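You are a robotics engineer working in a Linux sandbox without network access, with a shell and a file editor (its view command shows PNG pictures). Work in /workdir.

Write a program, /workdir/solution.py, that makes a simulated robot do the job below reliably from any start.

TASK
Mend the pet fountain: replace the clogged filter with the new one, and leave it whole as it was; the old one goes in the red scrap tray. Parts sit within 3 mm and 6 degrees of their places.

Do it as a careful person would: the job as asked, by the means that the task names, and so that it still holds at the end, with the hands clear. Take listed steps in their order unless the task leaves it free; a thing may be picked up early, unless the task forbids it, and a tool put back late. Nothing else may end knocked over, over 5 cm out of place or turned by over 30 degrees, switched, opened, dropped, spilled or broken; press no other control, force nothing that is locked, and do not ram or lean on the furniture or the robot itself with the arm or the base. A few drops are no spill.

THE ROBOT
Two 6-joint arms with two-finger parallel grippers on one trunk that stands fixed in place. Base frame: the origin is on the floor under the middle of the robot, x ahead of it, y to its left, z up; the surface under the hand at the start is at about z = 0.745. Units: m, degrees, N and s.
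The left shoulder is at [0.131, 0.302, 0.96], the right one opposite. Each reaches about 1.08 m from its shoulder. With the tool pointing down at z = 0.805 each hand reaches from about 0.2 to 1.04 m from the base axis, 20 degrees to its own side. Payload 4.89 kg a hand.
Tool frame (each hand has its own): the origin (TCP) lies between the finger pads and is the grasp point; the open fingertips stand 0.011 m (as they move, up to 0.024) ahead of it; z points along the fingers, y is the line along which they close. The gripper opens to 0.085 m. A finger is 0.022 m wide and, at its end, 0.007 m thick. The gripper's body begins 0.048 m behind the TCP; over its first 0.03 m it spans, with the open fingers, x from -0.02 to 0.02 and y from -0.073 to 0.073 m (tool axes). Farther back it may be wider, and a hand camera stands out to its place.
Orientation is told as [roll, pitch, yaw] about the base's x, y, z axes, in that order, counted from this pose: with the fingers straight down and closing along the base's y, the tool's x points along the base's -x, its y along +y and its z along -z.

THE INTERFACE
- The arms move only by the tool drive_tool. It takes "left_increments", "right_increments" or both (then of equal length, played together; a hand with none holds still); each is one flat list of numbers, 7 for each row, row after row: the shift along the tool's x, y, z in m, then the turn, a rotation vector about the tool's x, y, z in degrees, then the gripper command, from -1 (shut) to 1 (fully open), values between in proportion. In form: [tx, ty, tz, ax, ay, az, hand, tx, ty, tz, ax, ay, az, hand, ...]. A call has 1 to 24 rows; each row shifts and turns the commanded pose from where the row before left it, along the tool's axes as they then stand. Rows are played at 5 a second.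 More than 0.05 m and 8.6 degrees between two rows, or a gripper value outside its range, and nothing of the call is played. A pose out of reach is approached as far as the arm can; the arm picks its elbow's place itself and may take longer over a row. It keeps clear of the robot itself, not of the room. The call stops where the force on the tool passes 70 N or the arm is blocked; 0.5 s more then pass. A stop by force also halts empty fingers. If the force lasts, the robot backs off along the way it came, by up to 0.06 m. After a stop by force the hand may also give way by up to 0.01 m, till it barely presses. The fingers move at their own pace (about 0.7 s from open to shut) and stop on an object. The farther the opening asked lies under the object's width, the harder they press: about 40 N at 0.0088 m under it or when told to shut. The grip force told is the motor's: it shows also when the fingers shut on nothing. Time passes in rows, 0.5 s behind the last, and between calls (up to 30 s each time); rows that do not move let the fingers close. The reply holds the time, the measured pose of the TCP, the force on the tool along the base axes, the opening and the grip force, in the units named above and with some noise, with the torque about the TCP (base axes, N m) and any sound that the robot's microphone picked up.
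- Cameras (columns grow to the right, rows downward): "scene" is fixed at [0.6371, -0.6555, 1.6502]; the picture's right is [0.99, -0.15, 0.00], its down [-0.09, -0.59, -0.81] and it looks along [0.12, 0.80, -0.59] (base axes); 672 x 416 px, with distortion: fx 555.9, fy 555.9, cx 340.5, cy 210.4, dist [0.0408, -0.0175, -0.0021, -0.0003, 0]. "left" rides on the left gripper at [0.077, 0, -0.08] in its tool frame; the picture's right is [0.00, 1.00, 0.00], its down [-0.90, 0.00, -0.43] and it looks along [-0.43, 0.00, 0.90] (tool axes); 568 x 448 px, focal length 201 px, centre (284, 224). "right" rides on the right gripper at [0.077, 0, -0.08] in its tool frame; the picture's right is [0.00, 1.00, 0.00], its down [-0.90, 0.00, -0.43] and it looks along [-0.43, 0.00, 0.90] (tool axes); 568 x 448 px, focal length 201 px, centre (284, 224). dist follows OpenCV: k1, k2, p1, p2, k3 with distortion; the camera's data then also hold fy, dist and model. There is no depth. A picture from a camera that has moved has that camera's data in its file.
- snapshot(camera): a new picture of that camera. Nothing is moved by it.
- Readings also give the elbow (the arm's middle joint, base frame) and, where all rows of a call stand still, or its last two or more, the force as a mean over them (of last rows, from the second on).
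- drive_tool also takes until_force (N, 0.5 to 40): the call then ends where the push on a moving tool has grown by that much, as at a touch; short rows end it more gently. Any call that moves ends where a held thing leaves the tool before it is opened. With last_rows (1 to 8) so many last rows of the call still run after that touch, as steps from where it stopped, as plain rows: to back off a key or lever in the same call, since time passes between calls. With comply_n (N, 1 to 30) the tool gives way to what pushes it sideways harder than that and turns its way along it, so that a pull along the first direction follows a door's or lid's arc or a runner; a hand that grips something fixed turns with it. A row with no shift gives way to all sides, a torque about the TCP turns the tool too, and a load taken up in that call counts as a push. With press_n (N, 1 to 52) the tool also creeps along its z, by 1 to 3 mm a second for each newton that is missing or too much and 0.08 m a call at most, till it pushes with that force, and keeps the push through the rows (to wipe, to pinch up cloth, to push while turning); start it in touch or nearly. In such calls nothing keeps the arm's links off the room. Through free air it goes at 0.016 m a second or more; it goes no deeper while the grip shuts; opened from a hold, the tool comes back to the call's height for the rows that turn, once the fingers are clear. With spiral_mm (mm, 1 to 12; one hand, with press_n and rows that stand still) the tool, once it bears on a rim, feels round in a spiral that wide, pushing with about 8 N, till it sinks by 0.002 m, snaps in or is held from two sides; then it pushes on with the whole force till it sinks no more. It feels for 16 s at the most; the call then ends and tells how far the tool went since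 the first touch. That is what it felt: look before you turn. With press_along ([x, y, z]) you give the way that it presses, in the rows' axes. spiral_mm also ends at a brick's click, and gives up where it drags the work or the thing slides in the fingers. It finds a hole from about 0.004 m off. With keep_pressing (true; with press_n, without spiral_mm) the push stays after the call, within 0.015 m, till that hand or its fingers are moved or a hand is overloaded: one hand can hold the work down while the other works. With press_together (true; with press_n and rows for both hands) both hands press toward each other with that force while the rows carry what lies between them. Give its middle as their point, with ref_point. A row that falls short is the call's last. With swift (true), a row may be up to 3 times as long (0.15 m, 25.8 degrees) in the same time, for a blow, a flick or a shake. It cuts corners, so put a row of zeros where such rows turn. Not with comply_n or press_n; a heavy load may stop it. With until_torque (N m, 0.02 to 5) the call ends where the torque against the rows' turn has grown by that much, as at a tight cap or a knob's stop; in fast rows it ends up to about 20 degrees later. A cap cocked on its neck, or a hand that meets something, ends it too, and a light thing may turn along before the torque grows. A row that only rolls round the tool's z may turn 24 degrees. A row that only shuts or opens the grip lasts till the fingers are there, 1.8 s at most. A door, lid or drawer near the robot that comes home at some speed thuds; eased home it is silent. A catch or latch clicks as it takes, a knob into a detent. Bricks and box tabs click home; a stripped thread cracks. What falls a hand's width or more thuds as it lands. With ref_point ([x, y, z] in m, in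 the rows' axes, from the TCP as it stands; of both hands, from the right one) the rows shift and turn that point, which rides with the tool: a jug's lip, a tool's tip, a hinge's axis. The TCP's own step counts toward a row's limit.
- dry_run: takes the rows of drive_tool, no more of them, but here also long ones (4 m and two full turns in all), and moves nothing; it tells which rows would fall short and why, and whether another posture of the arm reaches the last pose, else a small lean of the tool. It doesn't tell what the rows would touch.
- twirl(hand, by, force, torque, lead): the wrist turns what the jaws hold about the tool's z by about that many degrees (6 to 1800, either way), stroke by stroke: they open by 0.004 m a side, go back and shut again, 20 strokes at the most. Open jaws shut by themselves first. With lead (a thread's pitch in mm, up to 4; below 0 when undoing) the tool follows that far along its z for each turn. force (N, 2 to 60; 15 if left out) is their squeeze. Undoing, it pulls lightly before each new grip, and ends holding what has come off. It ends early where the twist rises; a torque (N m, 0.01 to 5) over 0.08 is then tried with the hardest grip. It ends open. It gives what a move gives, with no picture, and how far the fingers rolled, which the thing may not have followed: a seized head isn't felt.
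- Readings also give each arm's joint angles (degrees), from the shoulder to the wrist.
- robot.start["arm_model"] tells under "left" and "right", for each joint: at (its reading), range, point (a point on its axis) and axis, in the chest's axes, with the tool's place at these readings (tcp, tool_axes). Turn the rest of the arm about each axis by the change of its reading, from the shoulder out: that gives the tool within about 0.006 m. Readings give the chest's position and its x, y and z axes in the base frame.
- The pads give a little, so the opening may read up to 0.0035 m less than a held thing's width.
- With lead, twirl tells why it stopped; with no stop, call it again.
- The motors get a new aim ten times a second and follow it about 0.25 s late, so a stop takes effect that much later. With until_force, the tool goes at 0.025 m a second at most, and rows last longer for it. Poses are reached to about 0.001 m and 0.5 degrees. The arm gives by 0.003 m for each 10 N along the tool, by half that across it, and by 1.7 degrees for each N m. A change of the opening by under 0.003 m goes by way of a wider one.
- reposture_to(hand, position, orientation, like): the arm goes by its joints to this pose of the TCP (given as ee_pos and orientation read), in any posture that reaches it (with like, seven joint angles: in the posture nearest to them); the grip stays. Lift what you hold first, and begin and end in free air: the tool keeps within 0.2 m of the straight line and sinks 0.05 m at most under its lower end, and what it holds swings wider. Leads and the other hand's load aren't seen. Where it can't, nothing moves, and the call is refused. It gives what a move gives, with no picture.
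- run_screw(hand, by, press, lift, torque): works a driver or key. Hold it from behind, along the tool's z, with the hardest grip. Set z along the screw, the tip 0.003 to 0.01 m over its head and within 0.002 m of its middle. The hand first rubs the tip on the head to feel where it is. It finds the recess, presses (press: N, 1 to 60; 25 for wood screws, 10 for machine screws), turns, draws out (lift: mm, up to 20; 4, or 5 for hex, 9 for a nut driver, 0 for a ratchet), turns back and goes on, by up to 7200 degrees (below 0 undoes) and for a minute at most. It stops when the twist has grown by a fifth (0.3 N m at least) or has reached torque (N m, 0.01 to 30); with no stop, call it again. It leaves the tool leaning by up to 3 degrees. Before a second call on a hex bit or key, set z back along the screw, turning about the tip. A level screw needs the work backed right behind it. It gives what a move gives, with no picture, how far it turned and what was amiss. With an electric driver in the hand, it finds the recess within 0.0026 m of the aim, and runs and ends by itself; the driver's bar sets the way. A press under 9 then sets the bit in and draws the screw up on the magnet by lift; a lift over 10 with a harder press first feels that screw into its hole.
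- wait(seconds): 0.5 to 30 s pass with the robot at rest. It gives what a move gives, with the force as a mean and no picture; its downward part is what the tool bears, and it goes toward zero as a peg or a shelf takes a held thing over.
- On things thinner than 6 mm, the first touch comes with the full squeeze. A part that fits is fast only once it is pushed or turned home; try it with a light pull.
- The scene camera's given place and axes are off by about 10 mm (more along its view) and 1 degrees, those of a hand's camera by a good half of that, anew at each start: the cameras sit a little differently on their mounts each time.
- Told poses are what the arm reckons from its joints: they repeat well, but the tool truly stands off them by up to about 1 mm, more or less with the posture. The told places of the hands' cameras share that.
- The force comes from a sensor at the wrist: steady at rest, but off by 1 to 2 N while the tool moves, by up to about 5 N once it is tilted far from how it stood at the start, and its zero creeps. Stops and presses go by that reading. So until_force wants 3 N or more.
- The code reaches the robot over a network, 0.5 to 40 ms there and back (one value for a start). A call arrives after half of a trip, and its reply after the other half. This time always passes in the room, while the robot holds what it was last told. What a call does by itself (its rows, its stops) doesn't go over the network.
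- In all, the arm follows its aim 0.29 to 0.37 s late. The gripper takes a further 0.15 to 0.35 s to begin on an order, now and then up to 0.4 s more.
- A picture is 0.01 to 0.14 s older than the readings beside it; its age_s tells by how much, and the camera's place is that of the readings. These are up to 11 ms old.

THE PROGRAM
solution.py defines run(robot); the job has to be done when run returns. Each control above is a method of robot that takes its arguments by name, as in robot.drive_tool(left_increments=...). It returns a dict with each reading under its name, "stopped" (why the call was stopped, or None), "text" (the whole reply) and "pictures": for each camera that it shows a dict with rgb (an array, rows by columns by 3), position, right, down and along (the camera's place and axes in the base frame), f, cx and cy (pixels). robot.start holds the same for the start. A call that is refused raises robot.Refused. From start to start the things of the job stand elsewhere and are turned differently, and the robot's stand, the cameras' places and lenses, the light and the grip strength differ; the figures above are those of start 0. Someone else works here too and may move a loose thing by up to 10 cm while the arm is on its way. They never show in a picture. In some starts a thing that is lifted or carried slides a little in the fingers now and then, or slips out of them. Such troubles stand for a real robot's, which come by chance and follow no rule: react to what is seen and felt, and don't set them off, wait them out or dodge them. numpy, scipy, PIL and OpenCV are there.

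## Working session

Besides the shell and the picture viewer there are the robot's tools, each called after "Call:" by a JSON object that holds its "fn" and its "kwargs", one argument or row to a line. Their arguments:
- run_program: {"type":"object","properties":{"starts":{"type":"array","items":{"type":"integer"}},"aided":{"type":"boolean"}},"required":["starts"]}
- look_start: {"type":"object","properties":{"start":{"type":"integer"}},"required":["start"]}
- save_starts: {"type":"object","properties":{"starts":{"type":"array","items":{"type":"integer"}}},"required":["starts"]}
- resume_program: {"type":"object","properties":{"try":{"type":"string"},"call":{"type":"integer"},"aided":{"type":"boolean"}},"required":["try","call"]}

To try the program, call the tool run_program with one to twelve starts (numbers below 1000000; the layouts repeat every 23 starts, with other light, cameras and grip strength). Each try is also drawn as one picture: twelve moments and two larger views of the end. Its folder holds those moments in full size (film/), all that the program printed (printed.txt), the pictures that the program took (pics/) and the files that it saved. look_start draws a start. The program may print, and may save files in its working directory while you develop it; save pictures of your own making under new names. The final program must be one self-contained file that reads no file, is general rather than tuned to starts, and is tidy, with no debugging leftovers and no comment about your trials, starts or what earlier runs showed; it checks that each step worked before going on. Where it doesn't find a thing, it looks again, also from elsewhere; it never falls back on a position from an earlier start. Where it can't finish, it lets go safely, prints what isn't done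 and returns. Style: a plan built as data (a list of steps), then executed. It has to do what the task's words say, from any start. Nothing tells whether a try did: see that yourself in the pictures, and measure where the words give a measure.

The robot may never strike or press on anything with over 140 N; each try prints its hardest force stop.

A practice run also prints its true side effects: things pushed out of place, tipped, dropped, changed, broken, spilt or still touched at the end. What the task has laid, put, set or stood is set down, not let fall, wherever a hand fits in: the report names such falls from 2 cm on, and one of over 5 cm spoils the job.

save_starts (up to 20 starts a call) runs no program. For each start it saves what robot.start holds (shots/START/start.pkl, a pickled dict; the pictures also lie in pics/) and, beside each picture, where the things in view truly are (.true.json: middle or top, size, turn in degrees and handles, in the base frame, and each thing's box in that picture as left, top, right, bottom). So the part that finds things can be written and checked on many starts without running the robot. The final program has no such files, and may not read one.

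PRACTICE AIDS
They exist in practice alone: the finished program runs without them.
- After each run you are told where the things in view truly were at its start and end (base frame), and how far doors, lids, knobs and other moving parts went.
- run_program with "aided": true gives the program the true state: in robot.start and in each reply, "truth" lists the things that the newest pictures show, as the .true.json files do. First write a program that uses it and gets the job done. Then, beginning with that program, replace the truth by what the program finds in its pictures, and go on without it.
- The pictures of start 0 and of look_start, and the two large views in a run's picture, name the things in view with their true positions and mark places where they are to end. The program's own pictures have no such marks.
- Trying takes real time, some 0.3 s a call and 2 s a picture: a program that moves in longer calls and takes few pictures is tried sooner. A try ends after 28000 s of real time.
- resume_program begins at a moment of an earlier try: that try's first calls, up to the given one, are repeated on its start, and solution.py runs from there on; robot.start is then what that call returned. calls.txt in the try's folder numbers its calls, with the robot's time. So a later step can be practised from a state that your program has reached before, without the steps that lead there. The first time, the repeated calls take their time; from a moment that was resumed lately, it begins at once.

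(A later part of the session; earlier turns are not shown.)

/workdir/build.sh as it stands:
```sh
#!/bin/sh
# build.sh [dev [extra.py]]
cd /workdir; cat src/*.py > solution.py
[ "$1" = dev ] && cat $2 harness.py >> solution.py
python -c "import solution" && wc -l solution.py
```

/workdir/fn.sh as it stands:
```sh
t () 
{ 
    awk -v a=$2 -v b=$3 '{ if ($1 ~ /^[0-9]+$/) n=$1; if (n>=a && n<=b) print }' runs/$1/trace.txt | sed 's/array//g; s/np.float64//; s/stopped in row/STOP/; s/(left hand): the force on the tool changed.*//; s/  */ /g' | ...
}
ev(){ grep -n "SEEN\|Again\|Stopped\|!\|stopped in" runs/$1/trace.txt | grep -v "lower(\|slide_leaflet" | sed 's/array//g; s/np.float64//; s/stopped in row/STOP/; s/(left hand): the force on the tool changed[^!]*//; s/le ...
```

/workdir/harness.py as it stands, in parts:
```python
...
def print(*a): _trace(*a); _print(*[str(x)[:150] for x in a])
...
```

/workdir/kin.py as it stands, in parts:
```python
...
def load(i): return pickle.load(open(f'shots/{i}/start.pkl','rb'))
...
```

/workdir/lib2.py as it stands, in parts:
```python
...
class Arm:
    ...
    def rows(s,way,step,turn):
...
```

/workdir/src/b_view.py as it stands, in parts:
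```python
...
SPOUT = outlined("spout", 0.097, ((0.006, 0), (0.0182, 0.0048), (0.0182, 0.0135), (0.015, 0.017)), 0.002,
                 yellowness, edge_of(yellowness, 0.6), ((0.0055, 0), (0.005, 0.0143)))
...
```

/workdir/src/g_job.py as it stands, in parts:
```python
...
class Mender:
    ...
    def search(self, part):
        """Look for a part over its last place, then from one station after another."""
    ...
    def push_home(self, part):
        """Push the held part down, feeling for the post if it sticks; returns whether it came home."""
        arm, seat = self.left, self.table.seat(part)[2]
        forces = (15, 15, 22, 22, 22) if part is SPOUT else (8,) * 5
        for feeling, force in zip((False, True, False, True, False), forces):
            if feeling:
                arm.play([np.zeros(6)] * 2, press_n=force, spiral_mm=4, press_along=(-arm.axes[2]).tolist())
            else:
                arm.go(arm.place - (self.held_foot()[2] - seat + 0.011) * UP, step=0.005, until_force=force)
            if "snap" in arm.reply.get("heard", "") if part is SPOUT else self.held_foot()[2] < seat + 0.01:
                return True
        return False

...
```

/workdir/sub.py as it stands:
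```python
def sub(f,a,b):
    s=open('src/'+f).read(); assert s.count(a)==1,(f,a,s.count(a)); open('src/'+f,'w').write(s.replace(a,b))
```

Call:
{"fn": "run_program", "kwargs": {
  "starts": [171,172,173,174,175,176,177,178,179,180,181,184]
}}

```text
start 171: the program ran to its end; ended at 395 s after 272 calls; force stops 0; side effects: none; picture: runs/039_start171/film.png
truly, at the start (base frame, m): new filter middle [0.829, -0.027, 0.764], turned -26.0 degrees; drinking disc middle [0.884, 0.233, 0.815], turned 45.0 degrees; blue fountain dome middle [0.884, 0.233, 0.837], turned 45.0 degrees; yellow spout middle [0.884, 0.233, 0.86], turned 45.0 degrees; pet scrap top [1.085, 0.414, 0.759], turned 45.0 degrees; pet fountain leaflet middle [0.691, 0.455, 0.878], turned 45.0 degrees
truly, at the end (base frame, m): drinking disc middle [0.883, 0.233, 0.815], turned 30.0 degrees; blue fountain dome middle [0.884, 0.233, 0.837], turned 38.0 degrees; yellow spout middle [0.884, 0.233, 0.86], turned 45.0 degrees; clogged filter middle [1.068, 0.4, 0.768], turned 50.0 degrees; pet scrap top [1.085, 0.414, 0.759], turned 45.0 degrees
Again: fit the disc, as it slipped out of the fingers.
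Again: fit the dome, as it slipped out of the fingers.
The fountain is whole, with the new filter; the clogged one lies in the scrap tray.

start 172: the program ran to its end; ended at 316 s after 212 calls; force stops 0; side effects: none; picture: runs/039_start172/film.png
truly, at the start (base frame, m): new filter middle [0.667, 0.021, 0.764], turned 55.0 degrees; drinking disc middle [0.884, 0.234, 0.815], turned 45.0 degrees; blue fountain dome middle [0.884, 0.234, 0.837], turned 45.0 degrees; yellow spout middle [0.884, 0.234, 0.86], turned 45.0 degrees; pet scrap top [1.085, 0.414, 0.759], turned 45.0 degrees
truly, at the end (base frame, m): drinking disc middle [0.883, 0.233, 0.815], turned 45.0 degrees; blue fountain dome middle [0.884, 0.233, 0.837], turned 45.0 degrees; yellow spout middle [0.884, 0.234, 0.86], turned 48.0 degrees; clogged filter middle [1.069, 0.4, 0.768], turned 50.0 degrees; pet scrap top [1.084, 0.415, 0.759], turned 45.0 degrees
Again: push the spout home, as the spout has moved.
The fountain is whole, with the new filter; the clogged one lies in the scrap tray.

start 173: the program ran to its end; ended at 326 s after 234 calls; force stops 0; side effects: none; picture: runs/039_start173/film.png
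truly, at the start (base frame, m): new filter middle [0.728, -0.066, 0.764], turned -82.0 degrees; drinking disc middle [0.884, 0.233, 0.815], turned 45.0 degrees; blue fountain dome middle [0.884, 0.233, 0.837], turned 45.0 degrees; yellow spout middle [0.884, 0.233, 0.86], turned 45.0 degrees; pet scrap top [1.085, 0.414, 0.759], turned 45.0 degrees
truly, at the end (base frame, m): drinking disc middle [0.884, 0.233, 0.815], turned 44.0 degrees; blue fountain dome middle [0.883, 0.233, 0.837], turned 45.0 degrees; yellow spout middle [0.884, 0.233, 0.86], turned 49.0 degrees; clogged filter middle [1.07, 0.4, 0.768], turned 50.0 degrees; pet scrap top [1.085, 0.414, 0.759], turned 45.0 degrees
The fountain is whole, with the new filter; the clogged one lies in the scrap tray.

start 174: the program ran to its end; ended at 336 s after 234 calls; force stops 0; side effects: none; picture: runs/039_start174/film.png
truly, at the start (base frame, m): new filter middle [0.709, 0.122, 0.764], turned -22.0 degrees; drinking disc middle [0.884, 0.233, 0.815], turned 45.0 degrees; blue fountain dome middle [0.884, 0.233, 0.837], turned 45.0 degrees; yellow spout middle [0.884, 0.233, 0.86], turned 45.0 degrees; pet scrap top [1.085, 0.414, 0.759], turned 45.0 degrees
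truly, at the end (base frame, m): drinking disc middle [0.884, 0.236, 0.815], turned 45.0 degrees; blue fountain dome middle [0.883, 0.235, 0.837], turned 43.0 degrees; yellow spout middle [0.883, 0.235, 0.86], turned 48.0 degrees; clogged filter middle [1.07, 0.4, 0.768], turned 50.0 degrees; pet scrap top [1.085, 0.414, 0.759], turned 45.0 degrees
The fountain is whole, with the new filter; the clogged one lies in the scrap tray.

start 175: the program ran to its end; ended at 316 s after 207 calls; force stops 0; side effects: none; picture: runs/039_start175/film.png
truly, at the start (base frame, m): new filter middle [0.815, -0.025, 0.764], turned -122.0 degrees; drinking disc middle [0.919, 0.198, 0.815], turned 45.0 degrees; blue fountain dome middle [0.919, 0.198, 0.837], turned 45.0 degrees; yellow spout middle [0.919, 0.198, 0.86], turned 45.0 degrees; pet scrap top [1.121, 0.378, 0.759], turned 45.0 degrees
truly, at the end (base frame, m): drinking disc middle [0.919, 0.198, 0.815], turned 45.0 degrees; blue fountain dome middle [0.919, 0.197, 0.837], turned 45.0 degrees; yellow spout middle [0.919, 0.198, 0.86], turned 45.0 degrees; clogged filter middle [1.102, 0.361, 0.768], turned 37.0 degrees; pet scrap top [1.12, 0.378, 0.759], turned 45.0 degrees
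The fountain is whole, with the new filter; the clogged one lies in the scrap tray.

start 176: the program ran to its end; ended at 300 s after 203 calls; force stops 0; side effects: none; picture: runs/039_start176/film.png
truly, at the start (base frame, m): new filter middle [0.825, -0.023, 0.764], turned 101.0 degrees; drinking disc middle [0.884, 0.233, 0.815], turned 45.0 degrees; blue fountain dome middle [0.884, 0.233, 0.837], turned 45.0 degrees; yellow spout middle [0.884, 0.233, 0.86], turned 45.0 degrees; pet scrap top [1.085, 0.414, 0.759], turned 45.0 degrees
truly, at the end (base frame, m): drinking disc middle [0.884, 0.233, 0.815], turned 45.0 degrees; blue fountain dome middle [0.884, 0.234, 0.837], turned 49.0 degrees; yellow spout middle [0.884, 0.233, 0.86], turned 45.0 degrees; clogged filter middle [1.068, 0.4, 0.768], turned 46.0 degrees; pet scrap top [1.084, 0.414, 0.759], turned 45.0 degrees
The fountain is whole, with the new filter; the clogged one lies in the scrap tray.

start 177: the program ran to its end; ended at 329 s after 217 calls; force stops 0; side effects: none; picture: runs/039_start177/film.png
truly, at the start (base frame, m): new filter middle [0.641, -0.026, 0.754], turned -72.0 degrees; drinking disc middle [0.884, 0.234, 0.815], turned 45.0 degrees; blue fountain dome middle [0.884, 0.234, 0.837], turned 45.0 degrees; yellow spout middle [0.884, 0.234, 0.86], turned 45.0 degrees; pet scrap top [1.085, 0.414, 0.759], turned 45.0 degrees
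truly, at the end (base frame, m): drinking disc middle [0.884, 0.234, 0.815], turned 45.0 degrees; blue fountain dome middle [0.884, 0.233, 0.837], turned 45.0 degrees; yellow spout middle [0.884, 0.234, 0.86], turned 45.0 degrees; clogged filter middle [1.07, 0.4, 0.768], turned 50.0 degrees; pet scrap top [1.085, 0.414, 0.759], turned 45.0 degrees
Again: fit the cage, as it slipped out of the fingers.
The fountain is whole, with the new filter; the clogged one lies in the scrap tray.

start 178: the program ran to its end; ended at 330 s after 218 calls; force stops 0; side effects: none; picture: runs/039_start178/film.png
truly, at the start (base frame, m): new filter middle [0.762, 0.039, 0.764], turned -144.0 degrees; drinking disc middle [0.884, 0.233, 0.815], turned 45.0 degrees; blue fountain dome middle [0.884, 0.233, 0.837], turned 45.0 degrees; yellow spout middle [0.884, 0.233, 0.86], turned 45.0 degrees; pet scrap top [1.085, 0.414, 0.759], turned 45.0 degrees; pet fountain leaflet middle [0.68, 0.467, 0.878], turned 56.0 degrees
truly, at the end (base frame, m): drinking disc middle [0.883, 0.234, 0.815], turned 45.0 degrees; blue fountain dome middle [0.884, 0.233, 0.837], turned 44.0 degrees; yellow spout middle [0.884, 0.233, 0.86], turned 44.0 degrees; clogged filter middle [1.07, 0.399, 0.768], turned 50.0 degrees; pet scrap top [1.085, 0.414, 0.759], turned 45.0 degrees
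Again: take off the disc, as it slipped out of the fingers.
The fountain is whole, with the new filter; the clogged one lies in the scrap tray.

start 179: the program ran to its end; ended at 366 s after 229 calls; force stops 0; side effects: none; picture: runs/039_start179/film.png
truly, at the start (base frame, m): new filter middle [0.671, 0.091, 0.764], turned -131.0 degrees; drinking disc middle [0.884, 0.234, 0.815], turned 45.0 degrees; blue fountain dome middle [0.884, 0.234, 0.837], turned 45.0 degrees; yellow spout middle [0.884, 0.234, 0.86], turned 45.0 degrees; pet scrap top [1.085, 0.414, 0.759], turned 45.0 degrees; pet fountain leaflet middle [0.692, 0.452, 0.878], turned 49.0 degrees
truly, at the end (base frame, m): drinking disc middle [0.884, 0.236, 0.815], turned 45.0 degrees; blue fountain dome middle [0.884, 0.236, 0.837], turned 44.0 degrees; yellow spout middle [0.883, 0.236, 0.86], turned 46.0 degrees; clogged filter middle [1.069, 0.398, 0.768], turned 50.0 degrees; pet scrap top [1.085, 0.414, 0.759], turned 45.0 degrees
The fountain is whole, with the new filter; the clogged one lies in the scrap tray.

start 180: the program ran to its end; ended at 394 s after 252 calls; force stops 0; side effects: none; picture: runs/039_start180/film.png
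truly, at the start (base frame, m): new filter middle [0.636, 0.09, 0.764], turned 40.0 degrees; drinking disc middle [0.849, 0.339, 0.815], turned 45.0 degrees; blue fountain dome middle [0.849, 0.339, 0.837], turned 45.0 degrees; yellow spout middle [0.849, 0.339, 0.86], turned 45.0 degrees; pet scrap top [1.05, 0.52, 0.759], turned 45.0 degrees; pet fountain leaflet middle [0.671, 0.566, 0.878], turned 34.0 degrees
truly, at the end (base frame, m): drinking disc middle [0.842, 0.337, 0.815], turned 44.0 degrees; blue fountain dome middle [0.842, 0.337, 0.837], turned 44.0 degrees; yellow spout middle [0.841, 0.337, 0.86], turned 44.0 degrees; clogged filter middle [1.034, 0.506, 0.768], turned 50.0 degrees; pet scrap top [1.049, 0.521, 0.759], turned 45.0 degrees
Again: fit the disc, as the disc isn't in its seat.
The fountain is whole, with the new filter; the clogged one lies in the scrap tray.

start 181: the program ran to its end; ended at 375 s after 245 calls; force stops 0; side effects: none; picture: runs/039_start181/film.png
truly, at the start (base frame, m): new filter middle [0.764, -0.048, 0.764], turned -66.0 degrees; drinking disc middle [0.884, 0.234, 0.815], turned 45.0 degrees; blue fountain dome middle [0.884, 0.234, 0.837], turned 45.0 degrees; yellow spout middle [0.884, 0.234, 0.86], turned 45.0 degrees; pet scrap top [1.085, 0.414, 0.759], turned 45.0 degrees; pet fountain leaflet middle [0.684, 0.434, 0.878], turned 41.0 degrees
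truly, at the end (base frame, m): drinking disc middle [0.883, 0.234, 0.815], turned 45.0 degrees; blue fountain dome middle [0.883, 0.234, 0.837], turned 44.0 degrees; yellow spout middle [0.883, 0.234, 0.86], turned 45.0 degrees; clogged filter middle [1.068, 0.4, 0.768], turned 50.0 degrees; pet scrap top [1.084, 0.415, 0.759], turned 45.0 degrees
Again: take off the disc, as it slipped out of the fingers.
The fountain is whole, with the new filter; the clogged one lies in the scrap tray.

start 184: the program ran to its end; ended at 305 s after 225 calls; force stops 0; side effects: none; picture: runs/039_start184/film.png
truly, at the start (base frame, m): new filter middle [0.508, 0.173, 0.754], turned -21.0 degrees; drinking disc middle [0.742, 0.446, 0.815], turned 45.0 degrees; blue fountain dome middle [0.742, 0.446, 0.837], turned 45.0 degrees; yellow spout middle [0.742, 0.446, 0.86], turned 45.0 degrees; pet scrap top [0.944, 0.626, 0.759], turned 45.0 degrees; pet fountain leaflet middle [0.591, 0.775, 0.878], turned 55.0 degrees; pet fountain bowl middle [0.742, 0.446, 0.807], turned 45.0 degrees; grey pet board middle [0.767, 0.421, 0.75], turned 45.0 degrees
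truly, at the end (base frame, m): drinking disc middle [0.742, 0.446, 0.815], turned 46.0 degrees; blue fountain dome middle [0.742, 0.445, 0.837], turned 44.0 degrees; yellow spout middle [0.742, 0.446, 0.86], turned 45.0 degrees; clogged filter middle [0.929, 0.61, 0.768], turned 50.0 degrees; pet scrap top [0.944, 0.626, 0.759], turned 45.0 degrees
The fountain is whole, with the new filter; the clogged one lies in the scrap tray.
```

```bash
cd /workdir && . ./fn.sh; ev 039_start180 210; awk '/fit\(disc\)\/slide_on|fit_cage\/slide_on\(disc/{f=1} f' runs/039_start180/trace.txt | sed 's/array//g; s/np.float64//; s/stopped in row/STOP/; s/(left hand): the force on the tool changed[^!]*//; s/  */ /g; s/.press_along[^}]*//' | cut -c1-330 | head -34; for s in 174 179; do echo == $s; grep "push_home\|turn_disc" runs/039_start$s/trace.txt | sed 's/array//g; s/stopped in row/STOP/; s/(left hand): the force on the tool changed[^!]*//; s/  */ /g; s/.press_along[^}]*//' | cut -c1-330; done
```

```text
 49 80.2 l take_off(spout)/pick(spout)/lift/carry [0.8453, 0.3373, 0.9033] F [0.1, 0.7, 0.7] !heard: pop
102 149.2 l scrap(clogged)/carry [1.0318, 0.5037, 0.7868] F [0.0, 0.5, 2.3] {'until_force': 3} STOP 13 
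121 175.8 l fit(new)/slide_on(new)/push_home(new) [0.845, 0.3376, 0.8096] F [-0.4, 1.0, 2.8] {'until_force': 8} STOP 21 
156 221.2 l fit_cage/fit(cage)/slide_on(cage)/push_home(cage) [0.8474, 0.3389, 0.8556] F [-0.1, 0.3, 0.8] {'until_force': 8} STOP 14 
157 241.7 l fit_cage/fit(cage)/slide_on(cage)/push_home(cage) [0.8444, 0.338, 0.8058] F [-7.1, -2.1, 9.6] {'press_n': 8, 'spiral_mm': 4, 'press_along': [-0.5, -1.3877787807814457e-17, 0.8660254037844387]} !the 
176 267.1 l fit(disc)/slide_on(disc)/push_home(disc) [0.8428, 0.3379, 0.883] F [-2.2, -1.0, 2.4] {'until_force': 8} STOP 15 
177 287.6 l fit(disc)/slide_on(disc)/push_home(disc) [0.8382, 0.3361, 0.8361] F [12.3, -3.8, 7.8] {'press_n': 8, 'spiral_mm': 4, 'press_along': [-0.5015107371594574, 0.003019942030594455, 0.8651461497711872]} !
Again: fit the disc, as the disc isn't in its seat.
198 311.2 l fit(disc)/slide_on(disc)/push_home(disc) [0.8392, 0.3357, 0.8821] F [0.3, 0.1, 0.0] {'until_force': 8} STOP 15 
199 318.9 l fit(disc)/slide_on(disc)/push_home(disc) [0.837, 0.335, 0.8366] F [-0.3, 0.4, 1.4] {'press_n': 8, 'spiral_mm': 4, 'press_along': [-0.4969739610275554, -0.0, 0.8677654533689283]} STOP 2 (left hand): 
218 339.9 l fit(dome)/slide_on(dome)/push_home(dome) [0.8395, 0.3359, 0.8513] F [0.3, 0.3, 2.3] {'until_force': 8} STOP 12 
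234 358.4 l fit(spout)/slide_on(spout)/push_home(spout) [0.8373, 0.3348, 0.8794] F [0.4, 0.6, 3.3] {'until_force': 15} STOP 7 !heard: snap
171 260.9 l fit(disc)/slide_on(disc)/bring/travel [0.7336, 0.2748, 0.9416] F [-0.3, 0.5, 0.2] w 0.0307 30.8 
 sight disc [0.737 0.277 0.909] 0.015 -> (([0.7377, 0.2763, 0.9107]), (1.0), 0.4, 0.1)
 sight bowl [0.849 0.339 0.755] 0.01 -> (([0.8459, 0.3392, 0.7553]), 0.95, 0.0, 0.0)
173 262.7 l fit(disc)/slide_on(disc) [0.8415, 0.3378, 0.9393] F [-0.4, 0.6, -0.3] w 0.0307 30.2 
 sight disc [0.846 0.339 0.908] 0.015 -> (([0.8452, 0.3389, 0.9075]), (0.94), 0.4, -0.0)
175 263.7 l fit(disc)/slide_on(disc) [0.8425, 0.3382, 0.9411] F [-0.4, 0.3, 0.1] w 0.0307 30.5 
176 267.1 l fit(disc)/slide_on(disc)/push_home(disc) [0.8428, 0.3379, 0.883] F [-2.2, -1.0, 2.4] w 0.0307 30.4 {'until_force': 8} STOP 15 
177 287.6 l fit(disc)/slide_on(disc)/push_home(disc) [0.8382, 0.3361, 0.8361] F [12.3, -3.8, 7.8] w 0.0307 30.6 {'press_n': 8, 'spiral_mm': 4, } !the left tool went since the first touch: [-0.0041, -0.0016, -0.0003]
 sight disc [0.842 0.337 0.804] 0.015 -> (([0.8429, 0.3375, 0.8038]), (1.0), 1.6, -3.9)
179 288.7 l fit(disc)/slide_on(disc)/turn_disc_back/carry [0.8383, 0.3358, 0.836] F [9.6, -3.7, 5.7] w 0.0307 31.0 
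180 290.9 l fit(disc)/slide_on(disc)/let_go(disc)/open_to [0.8384, 0.3358, 0.8361] F [0.1, 0.5, 1.3] w 0.0525 0.0 
181 292.4 l fit(disc)/slide_on(disc)/let_go(disc) [0.8365, 0.3374, 0.9125] F [-0.1, 0.6, 0.8] w 0.0525 0.1 
 sight disc [0.843 0.337 0.804] 0.02 -> (([0.8423, 0.3374, 0.8046]), (1.0), 0.1, -0.6)
Again: fit the disc, as the disc isn't in its seat.
183 294.1 l fit(disc)/pick(disc)/locate(disc)/travel [0.838, 0.3353, 0.9464] F [0.1, 0.7, 1.1] w 0.0545 0.1 
 sight disc [0.842 0.337 0.805] 0.02 -> (([0.8424, 0.3372, 0.8044]), (1.0), 0.2, -0.6)
185 295.3 l fit(disc)/pick(disc) [0.8388, 0.3344, 0.8826] F [-0.3, 0.2, 2.0] w 0.0545 0.0 
 sight disc [0.842 0.337 0.804] 0.015 -> (([0.8423, 0.3373, 0.8043]), (1.0), 0.2, -0.6)
187 298.1 l fit(disc)/pick(disc)/descend(disc) [0.8386, 0.3347, 0.8368] F [-0.5, 0.4, 1.1] w 0.0545 0.1 {'until_force': 6} 
 sight disc [0.842 0.337 0.804] 0.015 -> (([0.843 , 0.3373, 0.8043]), (1.0), 1.3, -0.7)
189 300.2 l fit(disc)/pick(disc)/grasp(disc)/open_to [0.8386, 0.3346, 0.8366] F [-0.2, 0.6, 1.3] w 0.0307 30.2 
190 302.3 l fit(disc)/pick(disc)/lift/carry [0.8383, 0.3348, 0.9415] F [0.4, 0.3, -0.1] w 0.0307 30.9 
191 303.9 l fit(disc)/slide_on(disc)/bring/travel [0.7297, 0.2744, 0.9414] F [0.1, 0.8, 0.3] w 0.0307 30.3 
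 sight disc [0.734 0.277 0.909] 0.015 -> (([0.7332, 0.2761, 0.9096]), (0.94), 0.5, -0.7)
 sight bowl [0.846 0.339 0.755] 0.01 -> (([0.8431, 0.3375, 0.7554]), 1.0, 0.0, 0.0)
193 305.7 l fit(disc)/slide_on(disc) [0.8393, 0.3356, 0.941] F [0.1, 0.4, -0.2] w 0.0307 30.7 
 sight disc [0.843 0.337 0.909] 0.015 -> (([0.8442, 0.3378, 0.9067]), (0.89), 0.9, -0.5)
195 306.7 l fit(disc)/slide_on(disc) [0.8384, 0.3356, 0.9432] F [-0.1, 0.5, 0.2] w 0.0307 30.1 
 sight disc [0.843 0.338 0.909] 0.015 -> (([0.8426, 0.337 , 0.9101]), (0.88), 2.7, -0.7)
197 307.7 l fit(disc)/slide_on(disc) [0.8386, 0.3356, 0.942] F [0.3, 0.7, -0.2] w 0.0307 30.2 
198 311.2 l fit(disc)/slide_on(disc)/push_home(disc) [0.8392, 0.3357, 0.8821] F [0.3, 0.1, 0.0] w 0.0307 30.5 {'until_force': 8} STOP 15 
199 318.9 l fit(disc)/slide_on(disc)/push_home(disc) [0.837, 0.335, 0.8366] F [-0.3, 0.4, 1.4] w 0.0307 30.6 {'press_n': 8, 'spiral_mm': 4, } STOP 2 (left hand): it sank and bears again, or is held from !the left tool went since the first touch: [-0.0023, -0.0006, 0.0]
 sight disc [0.842 0.336 0.804] 0.015 -> (([0.8419, 0.3369, 0.8022]), (0.94), 1.1, -0.6)
201 320.3 l fit(disc)/slide_on(disc)/let_go(disc)/open_to [0.8373, 0.335, 0.8366] F [0.2, 0.5, 1.6] w 0.0525 0.0 
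== 174
119 163.8 l fit(new)/slide_on(new)/push_home(new) [0.882, 0.2313, 0.8765] F [-1.4, 1.5, 0.6] w 0.0456 41.0 {'until_force': 8} STOP 7 
120 185.1 l fit(new)/slide_on(new)/push_home(new) [0.8814, 0.2348, 0.808] F [-9.0, -9.6, 8.5] w 0.0456 40.4 {'press_n': 8, 'spiral_mm': 4, } !the left tool went since the first touch: [-0.0006, 0.0034, -0.0007]
155 231.0 l fit_cage/fit(cage)/slide_on(cage)/push_home(cage) [0.8809, 0.2342, 0.8054] F [-1.2, 1.1, 1.7] w 0.0534 40.2 {'until_force': 8} STOP 23 
174 253.4 l fit(disc)/slide_on(disc)/push_home(disc) [0.8814, 0.2333, 0.8836] F [-0.5, 1.6, 0.0] w 0.0312 40.1 {'until_force': 8} STOP 14 
175 258.2 l fit(disc)/slide_on(disc)/push_home(disc) [0.8803, 0.2331, 0.8367] F [-0.8, 0.3, 2.1] w 0.0312 39.8 {'press_n': 8, 'spiral_mm': 4, } STOP 2 (left hand): it sank and bears again, or is held from !the left tool went since the first touch: [-0.0003, -0.0001, -0.0457]
194 278.2 l fit(dome)/slide_on(dome)/push_home(dome) [0.8816, 0.2336, 0.851] F [-0.6, -0.3, 3.1] w 0.0519 39.7 {'until_force': 8} STOP 12 
214 297.6 l fit(spout)/slide_on(spout)/push_home(spout) [0.8798, 0.2324, 0.8789] F [1.0, -1.0, 2.1] w 0.0351 39.7 {'until_force': 15} STOP 7 !heard: snap
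== 179
120 186.3 l fit(new)/slide_on(new)/push_home(new) [0.8798, 0.232, 0.8091] F [0.8, 1.4, 0.5] w 0.0443 27.1 {'until_force': 8} STOP 22 
155 231.4 l fit_cage/fit(cage)/slide_on(cage)/push_home(cage) [0.8811, 0.2318, 0.8534] F [0.7, 2.0, -1.2] w 0.0539 22.0 {'until_force': 8} STOP 15 
156 251.8 l fit_cage/fit(cage)/slide_on(cage)/push_home(cage) [0.8811, 0.2364, 0.8037] F [-4.7, 1.9, 8.0] w 0.0536 22.6 {'press_n': 8, 'spiral_mm': 4, } !the left tool went since the first touch: [-0.0001, 0.0043, -0.0022]
175 280.1 l fit(disc)/slide_on(disc)/push_home(disc) [0.8792, 0.2347, 0.8354] F [-0.2, 1.6, 0.9] w 0.0313 26.7 {'until_force': 8} STOP 24 
177 281.1 l fit(disc)/slide_on(disc)/turn_disc_back/carry [0.8793, 0.2344, 0.8356] F [0.3, 2.1, -0.5] w 0.0313 27.0 
193 301.6 l fit(dome)/slide_on(dome)/push_home(dome) [0.8805, 0.2348, 0.8515] F [0.1, 2.5, 0.7] w 0.0524 27.6 {'until_force': 8} STOP 13 
209 321.1 l fit(spout)/slide_on(spout)/push_home(spout) [0.8786, 0.2337, 0.8791] F [1.6, 1.2, -0.1] w 0.0347 27.0 {'until_force': 15} STOP 7 !heard: snap
```

```bash
cd /workdir && python - <<'EOF'
import glob,pickle,re,numpy as np
runs=sorted(r for r in glob.glob('runs/0*') if int(r[5:8])>=28 and glob.glob(r+'/log.pkl') and r[5:8]!='035')
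n=0;pushes=0;rows=[]
for r in runs:
    L=pickle.load(open(r+'/log.pkl','rb')); n+=1
    for i,e in enumerate(L):
        if 'push_home' in e['tag'] and 'push_home' not in L[i-1]['tag']: pushes+=1
        if e['args'].get('spiral_mm'):
            m=re.search(r'first touch: (\[[^\]]*\])',e['reply']['text']); p=L[i-1]['reply']; q=e['reply']
            d=np.array(eval(m.group(1)))*1000 if m else np.full(3,np.nan)
            rows.append((e['tag'].split('push_home')[1],r[5:],round(1000*(q['left_ee_pos'][2]-p['left_ee_pos'][2])),d.round(1),round(q['clock']-p['clock']),p['left_force'],q['left_force'],(q['stopped'] or '')[30:70], 'again' if 'push_home' in L[i+1]['tag'] else ''))
print(n,'runs',pushes,'pushes',len(rows),'spirals')
for x in sorted(rows,key=lambda x:x[0]): print(*x)
EOF
```

```text
104 runs 433 pushes 44 spirals
(cage) 030_start86 -49 [-0.7  2.4  0. ] 20 [0.8, 2.8, 0.4] [-1.0, 8.6, 9.6]  
(cage) 031_start97 -49 [-1.8 -0.4  0. ] 8 [0.1, 0.5, -0.7] [-0.1, 0.0, 0.1] it sank and bears again, or is held from 
(cage) 032_start104 -49 [-2.8  2.4 -0.1] 21 [0.7, -1.2, -0.6] [9.6, -2.1, 7.5]  
(cage) 033_start117 -51 [ -1.6  -1.5 -50.9] 6 [-0.5, 0.4, 0.1] [-0.8, 0.5, -0.8] it sank and bears again, or is held from 
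(cage) 034_start124 -50 [ -0.5  -0.4 -49.2] 5 [-2.3, 0.5, 0.8] [-1.2, 1.1, 0.6] it sank and bears again, or is held from 
(cage) 037_start148 -50 [-1.8  0.  -0.5] 9 [0.6, 0.3, -1.9] [0.5, 0.5, -1.2] it sank and bears again, or is held from 
(cage) 037_start156 -49 [-0.6  1.8 -0.5] 20 [-0.3, 0.4, 0.3] [7.5, -2.7, 6.5]  
(cage) 039_start179 -50 [-0.1  4.3 -2.2] 20 [0.7, 2.0, -1.2] [-4.7, 1.9, 8.0]  
(cage) 039_start180 -50 [-2.8 -0.5 -0.5] 20 [-0.1, 0.3, 0.8] [-7.1, -2.1, 9.6]  
(cage) 039_start181 -50 [-0.4 -0.7 -0.5] 20 [-1.2, 0.1, -0.8] [-6.9, 2.9, 7.1]  
(disc) 030_start86 -46 [-0.3  1.5 -0.1] 20 [1.3, 2.1, -0.4] [5.5, 1.5, 5.8]  
(disc) 030_start87 -45 [-1.6 -0.5 -0.2] 8 [-1.8, 0.8, 0.6] [-0.8, 0.5, 2.3] it sank and bears again, or is held from 
(disc) 030_start88 -46 [-1.7 -0.7  0. ] 8 [-0.8, 0.8, -1.9] [-0.7, 0.3, -0.4] it sank and bears again, or is held from 
(disc) 031_start91 -47 [ -0.4  -0.2 -46.2] 5 [-2.7, 0.3, 1.8] [-1.9, 1.3, 3.0] it sank and bears again, or is held from 
(disc) 032_start111 -46 [-0.2  0.8  0. ] 12 [0.3, -1.9, -1.6] [0.6, -1.1, -0.4] it sank and bears again, or is held from 
(disc) 033_start115 -49 [-2.7 -1.7 -0.5] 20 [-1.6, 0.1, -3.0] [-5.8, -2.0, 6.2]  
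(disc) 034_start123 -46 [-1.9 -0.5 -0.6] 9 [1.2, -0.1, -1.2] [1.6, -1.1, -0.5] it sank and bears again, or is held from 
(disc) 034_start130 -31 [-0.4 -0.3 -1.5] 22 [-3.2, -0.5, -1.7] [-5.9, 3.1, 5.3]  
(disc) 037_start147 -45 [-1.7  0.2 -0.1] 10 [-0.2, -0.8, -2.4] [0.4, -0.3, -0.3] it sank and bears again, or is held from 
(disc) 037_start155 -48 [-1.2 -0.1 -0.5] 13 [-0.9, -2.5, -1.0] [0.3, -0.6, -0.1] it sank and bears again, or is held from 
(disc) 037_start156 -47 [ -0.4  -0.1 -46.2] 5 [-1.0, -0.6, 0.5] [-0.4, 0.3, 1.8] it sank and bears again, or is held from 
(disc) 039_start173 -47 [ -0.9   0.  -46.4] 5 [-3.0, 2.2, -1.8] [-2.7, 1.9, -0.9] it sank and bears again, or is held from 
(disc) 039_start174 -47 [ -0.3  -0.1 -45.7] 5 [-0.5, 1.6, 0.0] [-0.8, 0.3, 2.1] it sank and bears again, or is held from 
(disc) 039_start178 -49 [-1.4  0.   0. ] 8 [0.1, -1.2, -1.8] [1.7, -1.3, -0.4] it sank and bears again, or is held from 
(disc) 039_start180 -47 [-4.1 -1.6 -0.3] 20 [-2.2, -1.0, 2.4] [12.3, -3.8, 7.8]  
(disc) 039_start180 -45 [-2.3 -0.6  0. ] 8 [0.3, 0.1, 0.0] [-0.3, 0.4, 1.4] it sank and bears again, or is held from 
(dome) 032_start106 -24 [-1.3  0.2  0.1] 6 [-2.9, 0.3, 2.1] [1.3, 0.8, -0.3] it sank and bears again, or is held from 
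(dome) 032_start111 -24 [0.7 0.2 0. ] 13 [-1.0, -2.5, -1.0] [0.4, -0.1, -0.9] it sank and bears again, or is held from 
(new) 028_start54 -68 [-0.6  2.  -0.1] 22 [-0.5, 0.9, 0.4] [2.9, 1.2, 8.0]  
(new) 029_start70 -25 [  1.2   0.3 -16.8] 5 [-0.5, 1.7, -0.9] [-0.6, 0.9, -1.2] it sank and bears again, or is held from again
(new) 030_start82 -67 [-1.9 -1.   0. ] 10 [0.0, 0.8, -0.2] [0.4, 0.9, 0.3] it sank and bears again, or is held from 
(new) 032_start111 -68 [-1.5  1.3 -0.4] 21 [-0.2, -2.6, -0.7] [2.3, -13.7, 5.9]  
(new) 033_start115 -68 [-1.8  2.5 -0.6] 22 [0.0, 0.6, -1.1] [9.0, 0.4, 4.7]  
(new) 033_start117 -69 [ 0.5 -1.6 -0.8] 22 [-1.6, 0.3, -0.1] [-11.8, 7.2, 6.8]  
(new) 039_start174 -68 [-0.6  3.4 -0.7] 21 [-1.4, 1.5, 0.6] [-9.0, -9.6, 8.5]  
(spout) 028_start63 -6 [-1.   0.1 -6.2] 3 [-0.2, -0.9, 0.8] [-0.6, -0.1, 2.3] it sank and bears again, or is held from 
(spout) 029_start77 -7 [-1.3  0.3 -6.4] 4 [0.8, 0.2, -1.4] [1.4, 0.2, -0.1] it sank and bears again, or is held from 
(spout) 030_start83 0 [-1.  -0.1 -0.2] 6 [1.0, 0.7, 2.2] [2.1, -0.5, 2.2] it sank and bears again, or is held from 
(spout) 030_start86 -6 [-0.7  0.2 -6.3] 3 [0.0, 3.4, 1.4] [0.3, 2.4, 2.3] it sank and bears again, or is held from 
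(spout) 030_start87 -6 [-0.8  0.1 -5.6] 2 [-1.0, 0.3, 1.0] [-1.6, 1.4, 2.7] it sank and bears again, or is held from again
(spout) 030_start87 0 [-1.3 -0.1 -0.2] 6 [-1.2, 1.3, 3.6] [-2.3, 0.4, 4.6] it sank and bears again, or is held from 
(spout) 034_start133 -7 [-0.5  0.  -0.8] 2 [1.2, 1.0, -0.8] [1.7, 1.2, 0.7] it sank and bears again, or is held from 
(spout) 037_start155 -6 [-0.5 -0.7 -0.8] 3 [-0.6, -0.5, 1.5] [1.0, -0.5, 3.0] it sank and bears again, or is held from 
(spout) 039_start173 -7 [-1.7  0.  -6.5] 4 [-3.6, 2.0, -1.1] [-2.3, 2.2, 0.1] it sank and bears again, or is held from 
```

```bash
cd /workdir && python - <<'EOF'
from sub import sub
sub('g_job.py','''        """Push the held part down, feeling for the post if it sticks; returns whether it came home."""''',
'''        """Push the held part down, feeling for the post if it sticks twice; returns whether it came home."""''')
sub('g_job.py','''        forces = (15, 15, 22, 22, 22) if part is SPOUT else (8,) * 5
        for feeling, force in zip((False, True, False, True, False), forces):''','''        forces = (15, 15, 15, 22, 22, 22) if part is SPOUT else (8,) * 6
        for feeling, force in zip((False, False, True, False, True, False), forces):''')
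EOF
awk 'length>120' src/*.py; ./build.sh dev
```

```text
1907 solution.py
```

Call:
{"fn": "run_program", "kwargs": {
  "starts": [182,183,185,186,187,188,189,190,191,192,193,203]
}}

```text
start 182: the program ran to its end; ended at 335 s after 234 calls; force stops 0; side effects: none; picture: runs/040_start182/film.png
truly, at the start (base frame, m): new filter middle [0.66, 0.052, 0.764], turned 64.0 degrees; drinking disc middle [0.884, 0.233, 0.815], turned 45.0 degrees; blue fountain dome middle [0.884, 0.233, 0.837], turned 45.0 degrees; yellow spout middle [0.884, 0.233, 0.86], turned 45.0 degrees; pet scrap top [1.085, 0.414, 0.759], turned 45.0 degrees
truly, at the end (base frame, m): drinking disc middle [0.885, 0.233, 0.815], turned 44.0 degrees; blue fountain dome middle [0.883, 0.233, 0.837], turned 44.0 degrees; yellow spout middle [0.884, 0.233, 0.86], turned 48.0 degrees; clogged filter middle [1.069, 0.399, 0.768], turned 50.0 degrees; pet scrap top [1.085, 0.414, 0.759], turned 45.0 degrees
The fountain is whole, with the new filter; the clogged one lies in the scrap tray.

start 183: the program ran to its end; ended at 348 s after 241 calls; force stops 0; side effects: none; picture: runs/040_start183/film.png
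truly, at the start (base frame, m): new filter middle [0.765, -0.017, 0.764], turned 145.0 degrees; drinking disc middle [0.884, 0.233, 0.815], turned 45.0 degrees; blue fountain dome middle [0.884, 0.233, 0.837], turned 45.0 degrees; yellow spout middle [0.884, 0.233, 0.86], turned 45.0 degrees; pet scrap top [1.085, 0.414, 0.759], turned 45.0 degrees; pet fountain leaflet middle [0.662, 0.454, 0.878], turned 53.0 degrees
truly, at the end (base frame, m): drinking disc middle [0.884, 0.234, 0.815], turned 44.0 degrees; blue fountain dome middle [0.883, 0.233, 0.837], turned 44.0 degrees; yellow spout middle [0.883, 0.234, 0.86], turned 44.0 degrees; clogged filter middle [1.069, 0.401, 0.768], turned 50.0 degrees; pet scrap top [1.084, 0.415, 0.759], turned 45.0 degrees
The fountain is whole, with the new filter; the clogged one lies in the scrap tray.

start 185: the program ran to its end; ended at 352 s after 233 calls; force stops 0; side effects: none; picture: runs/040_start185/film.png
truly, at the start (base frame, m): new filter middle [0.717, 0.045, 0.764], turned 49.0 degrees; drinking disc middle [0.884, 0.233, 0.815], turned 45.0 degrees; blue fountain dome middle [0.884, 0.233, 0.837], turned 45.0 degrees; yellow spout middle [0.884, 0.233, 0.86], turned 45.0 degrees; pet scrap top [1.085, 0.414, 0.759], turned 45.0 degrees
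truly, at the end (base frame, m): drinking disc middle [0.883, 0.233, 0.815], turned 44.0 degrees; blue fountain dome middle [0.883, 0.233, 0.837], turned 44.0 degrees; yellow spout middle [0.884, 0.233, 0.86], turned 45.0 degrees; clogged filter middle [1.068, 0.398, 0.768], turned 50.0 degrees; pet scrap top [1.085, 0.414, 0.759], turned 45.0 degrees
The fountain is whole, with the new filter; the clogged one lies in the scrap tray.

start 186: the program ran to its end; ended at 332 s after 243 calls; force stops 0; side effects: none; picture: runs/040_start186/film.png
truly, at the start (base frame, m): new filter middle [0.695, 0.111, 0.764], turned 45.0 degrees; drinking disc middle [0.884, 0.234, 0.815], turned 45.0 degrees; blue fountain dome middle [0.884, 0.234, 0.837], turned 45.0 degrees; yellow spout middle [0.884, 0.234, 0.86], turned 45.0 degrees; pet scrap top [1.085, 0.414, 0.759], turned 45.0 degrees
truly, at the end (base frame, m): drinking disc middle [0.884, 0.234, 0.815], turned 44.0 degrees; blue fountain dome middle [0.884, 0.234, 0.837], turned 44.0 degrees; yellow spout middle [0.884, 0.234, 0.86], turned 44.0 degrees; clogged filter middle [1.071, 0.403, 0.768], turned 46.0 degrees; pet scrap top [1.085, 0.414, 0.759], turned 45.0 degrees
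The fountain is whole, with the new filter; the clogged one lies in the scrap tray.

start 187: the program ran to its end; ended at 312 s after 217 calls; force stops 0; side effects: none; picture: runs/040_start187/film.png
truly, at the start (base frame, m): new filter middle [0.668, 0.024, 0.764], turned -165.0 degrees; drinking disc middle [0.884, 0.233, 0.815], turned 45.0 degrees; blue fountain dome middle [0.884, 0.233, 0.837], turned 45.0 degrees; yellow spout middle [0.884, 0.233, 0.86], turned 45.0 degrees; pet scrap top [1.085, 0.414, 0.759], turned 45.0 degrees
truly, at the end (base frame, m): drinking disc middle [0.884, 0.233, 0.815], turned 44.0 degrees; blue fountain dome middle [0.884, 0.233, 0.837], turned 46.0 degrees; yellow spout middle [0.884, 0.233, 0.86], turned 48.0 degrees; clogged filter middle [1.068, 0.398, 0.768], turned 50.0 degrees; pet scrap top [1.084, 0.415, 0.759], turned 45.0 degrees
Again: take off the dome, as it slipped out of the fingers.
The fountain is whole, with the new filter; the clogged one lies in the scrap tray.

start 188: the program ran to its end; ended at 311 s after 205 calls; force stops 0; side effects: none; picture: runs/040_start188/film.png
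truly, at the start (base frame, m): new filter middle [0.701, 0.063, 0.764], turned 31.0 degrees; drinking disc middle [0.884, 0.234, 0.815], turned 45.0 degrees; blue fountain dome middle [0.884, 0.234, 0.837], turned 45.0 degrees; yellow spout middle [0.884, 0.234, 0.86], turned 45.0 degrees; pet scrap top [1.085, 0.414, 0.759], turned 45.0 degrees
truly, at the end (base frame, m): drinking disc middle [0.884, 0.233, 0.815], turned 45.0 degrees; blue fountain dome middle [0.884, 0.233, 0.837], turned 46.0 degrees; yellow spout middle [0.884, 0.234, 0.86], turned 46.0 degrees; clogged filter middle [1.069, 0.398, 0.768], turned 48.0 degrees; pet scrap top [1.085, 0.414, 0.759], turned 45.0 degrees
The fountain is whole, with the new filter; the clogged one lies in the scrap tray.

start 189: the program ran to its end; ended at 292 s after 200 calls; force stops 0; side effects: none; picture: runs/040_start189/film.png
truly, at the start (base frame, m): new filter middle [0.778, -0.073, 0.764], turned -173.0 degrees; drinking disc middle [0.884, 0.234, 0.815], turned 45.0 degrees; blue fountain dome middle [0.884, 0.234, 0.837], turned 45.0 degrees; yellow spout middle [0.884, 0.234, 0.86], turned 45.0 degrees; pet scrap top [1.085, 0.414, 0.759], turned 45.0 degrees
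truly, at the end (base frame, m): drinking disc middle [0.884, 0.233, 0.815], turned 45.0 degrees; blue fountain dome middle [0.884, 0.234, 0.837], turned 44.0 degrees; yellow spout middle [0.884, 0.234, 0.86], turned 45.0 degrees; clogged filter middle [1.068, 0.401, 0.768], turned 50.0 degrees; pet scrap top [1.084, 0.416, 0.759], turned 45.0 degrees
The fountain is whole, with the new filter; the clogged one lies in the scrap tray.

start 190: the program ran to its end; ended at 312 s after 202 calls; force stops 0; side effects: none; picture: runs/040_start190/film.png
truly, at the start (base frame, m): new filter middle [0.766, 0.063, 0.764], turned 59.0 degrees; drinking disc middle [0.884, 0.234, 0.815], turned 45.0 degrees; blue fountain dome middle [0.884, 0.234, 0.837], turned 45.0 degrees; yellow spout middle [0.884, 0.234, 0.86], turned 45.0 degrees; pet scrap top [1.085, 0.414, 0.759], turned 45.0 degrees
truly, at the end (base frame, m): drinking disc middle [0.884, 0.234, 0.815], turned 45.0 degrees; blue fountain dome middle [0.884, 0.234, 0.837], turned 43.0 degrees; yellow spout middle [0.884, 0.234, 0.86], turned 46.0 degrees; clogged filter middle [1.068, 0.4, 0.768], turned 51.0 degrees; pet scrap top [1.084, 0.415, 0.759], turned 45.0 degrees
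The fountain is whole, with the new filter; the clogged one lies in the scrap tray.

start 191: the program ran to its end; ended at 368 s after 239 calls; force stops 0; side effects: none; picture: runs/040_start191/film.png
truly, at the start (base frame, m): new filter middle [0.703, 0.042, 0.764], turned 131.0 degrees; drinking disc middle [0.884, 0.233, 0.815], turned 45.0 degrees; blue fountain dome middle [0.884, 0.233, 0.837], turned 45.0 degrees; yellow spout middle [0.884, 0.233, 0.86], turned 45.0 degrees; pet scrap top [1.085, 0.414, 0.759], turned 45.0 degrees
truly, at the end (base frame, m): drinking disc middle [0.885, 0.234, 0.815], turned 43.0 degrees; blue fountain dome middle [0.884, 0.234, 0.837], turned 44.0 degrees; yellow spout middle [0.884, 0.233, 0.86], turned 45.0 degrees; clogged filter middle [1.07, 0.399, 0.768], turned 50.0 degrees; pet scrap top [1.085, 0.414, 0.759], turned 45.0 degrees
The fountain is whole, with the new filter; the clogged one lies in the scrap tray.

start 192: the program ran to its end; ended at 313 s after 210 calls; force stops 0; side effects: none; picture: runs/040_start192/film.png
truly, at the start (base frame, m): new filter middle [0.789, -0.128, 0.764], turned 132.0 degrees; drinking disc middle [0.919, 0.198, 0.815], turned 45.0 degrees; blue fountain dome middle [0.919, 0.198, 0.837], turned 45.0 degrees; yellow spout middle [0.919, 0.198, 0.86], turned 45.0 degrees; pet scrap top [1.121, 0.379, 0.759], turned 45.0 degrees
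truly, at the end (base frame, m): drinking disc middle [0.919, 0.198, 0.815], turned 45.0 degrees; blue fountain dome middle [0.92, 0.198, 0.837], turned 45.0 degrees; yellow spout middle [0.919, 0.198, 0.86], turned 44.0 degrees; clogged filter middle [1.103, 0.361, 0.768], turned 35.0 degrees; pet scrap top [1.12, 0.378, 0.759], turned 45.0 degrees
The fountain is whole, with the new filter; the clogged one lies in the scrap tray.

start 193: the program ran to its end; ended at 453 s after 302 calls; force stops 0; side effects: none; picture: runs/040_start193/film.png
truly, at the start (base frame, m): new filter middle [0.766, 0.021, 0.764], turned 34.0 degrees; drinking disc middle [0.884, 0.233, 0.815], turned 45.0 degrees; blue fountain dome middle [0.884, 0.233, 0.837], turned 45.0 degrees; yellow spout middle [0.884, 0.233, 0.86], turned 45.0 degrees; pet scrap top [1.085, 0.414, 0.759], turned 45.0 degrees; pet fountain leaflet middle [0.703, 0.497, 0.878], turned 29.0 degrees
truly, at the end (base frame, m): drinking disc middle [0.884, 0.234, 0.815], turned 44.0 degrees; blue fountain dome middle [0.883, 0.233, 0.837], turned 44.0 degrees; yellow spout middle [0.883, 0.233, 0.86], turned 78.0 degrees; clogged filter middle [1.07, 0.399, 0.768], turned 50.0 degrees; pet scrap top [1.085, 0.414, 0.759], turned 45.0 degrees
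Again: take off the spout, as it slipped out of the fingers.
The fountain is whole, with the new filter; the clogged one lies in the scrap tray.

start 203: the program ran to its end; ended at 345 s after 235 calls; force stops 0; side effects: none; picture: runs/040_start203/film.png
truly, at the start (base frame, m): new filter middle [0.636, 0.09, 0.764], turned 40.0 degrees; drinking disc middle [0.849, 0.339, 0.815], turned 45.0 degrees; blue fountain dome middle [0.849, 0.339, 0.837], turned 45.0 degrees; yellow spout middle [0.849, 0.339, 0.86], turned 45.0 degrees; pet scrap top [1.05, 0.52, 0.759], turned 45.0 degrees; pet fountain leaflet middle [0.671, 0.566, 0.878], turned 34.0 degrees
truly, at the end (base frame, m): drinking disc middle [0.85, 0.341, 0.815], turned 45.0 degrees; blue fountain dome middle [0.85, 0.34, 0.837], turned 45.0 degrees; yellow spout middle [0.85, 0.341, 0.86], turned 45.0 degrees; clogged filter middle [1.033, 0.506, 0.768], turned 50.0 degrees; pet scrap top [1.049, 0.521, 0.759], turned 45.0 degrees
The fountain is whole, with the new filter; the clogged one lies in the scrap tray.
```

```bash
cd /workdir && for f in runs/040_*/trace.txt; do grep "push_home" $f | sed 's/array//g; s/stopped in row/STOP/; s/(left hand): the force on the tool changed[^!]*//; s/  */ /g; s/.press_along[^}]*//; s/ l [^ ]*push_home/ /' | awk -v f=${f:14:3} '{p=$3; if (p==q) {if(!shown) print f, prev; print f, $0; shown=1} else shown=0; q=p; prev=$0}' | cut -c1-210; done; cp -r src src_bak_0945; ./build.sh; grep -c "pickle\|_trace\|truth\| open(" solution.py; md5sum solution.py
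```

```text
183 220 303.4 (spout) [0.8813, 0.2322, 0.885] F [0.3, -0.4, -0.1] w 0.0348 22.5 {'until_force': 15} STOP 7 
183 221 305.0 (spout) [0.8803, 0.2325, 0.878] F [-3.8, 1.3, 1.4] w 0.0348 21.8 {'until_force': 15} STOP 4 !heard: snap
186 164 220.2 (cage) [0.8808, 0.2328, 0.8537] F [-0.6, -3.0, 1.4] w 0.0536 38.5 {'until_force': 8} STOP 14 
186 165 223.3 (cage) [0.8807, 0.2328, 0.8059] F [-1.2, -2.5, 2.4] w 0.0536 38.3 {'until_force': 8} STOP 12 
187 158 228.3 (disc) [0.8802, 0.2306, 0.8858] F [1.5, 0.2, 0.2] w 0.0314 27.6 {'until_force': 8} STOP 15 
187 159 231.2 (disc) [0.8801, 0.2303, 0.8371] F [0.7, 0.4, 2.3] w 0.0307 27.6 {'until_force': 8} STOP 12 
187 196 271.4 (spout) [0.8815, 0.23, 0.8853] F [1.1, 0.2, 1.6] w 0.0347 26.9 {'until_force': 15} STOP 7 
187 197 273.1 (spout) [0.8801, 0.2304, 0.8781] F [1.1, 0.4, 2.0] w 0.0347 26.5 {'until_force': 15} STOP 4 !heard: snap
191 164 250.8 (cage) [0.8821, 0.2324, 0.8547] F [0.0, -2.0, -0.2] w 0.0541 22.7 {'until_force': 8} STOP 14 
191 165 253.9 (cage) [0.8821, 0.232, 0.806] F [-0.1, -2.0, 1.9] w 0.0541 24.1 {'until_force': 8} STOP 12 
203 154 217.0 (cage) [0.8463, 0.3379, 0.856] F [1.1, 0.1, 0.7] w 0.0532 31.4 {'until_force': 8} STOP 14 
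203 155 218.1 (cage) [0.8458, 0.3377, 0.8558] F [1.0, 0.5, 1.3] w 0.0532 31.7 {'until_force': 8} STOP 3 
203 156 238.3 (cage) [0.8461, 0.3392, 0.8058] F [0.3, 2.5, 10.8] w 0.0532 30.9 {'press_n': 8, 'spiral_mm': 4, } !the left tool went since the first touch: [0.0003, 0.0013, -0.0006]
203 177 263.6 (disc) [0.8467, 0.3383, 0.8829] F [1.6, 0.2, -0.5] w 0.0308 31.3 {'until_force': 8} STOP 15 
203 178 266.5 (disc) [0.8455, 0.3385, 0.8366] F [0.9, 1.1, 0.9] w 0.0308 31.6 {'until_force': 8} STOP 12 
1852 solution.py
0
b89fce1e2987ef085f1bd32261254ef6  solution.py
```

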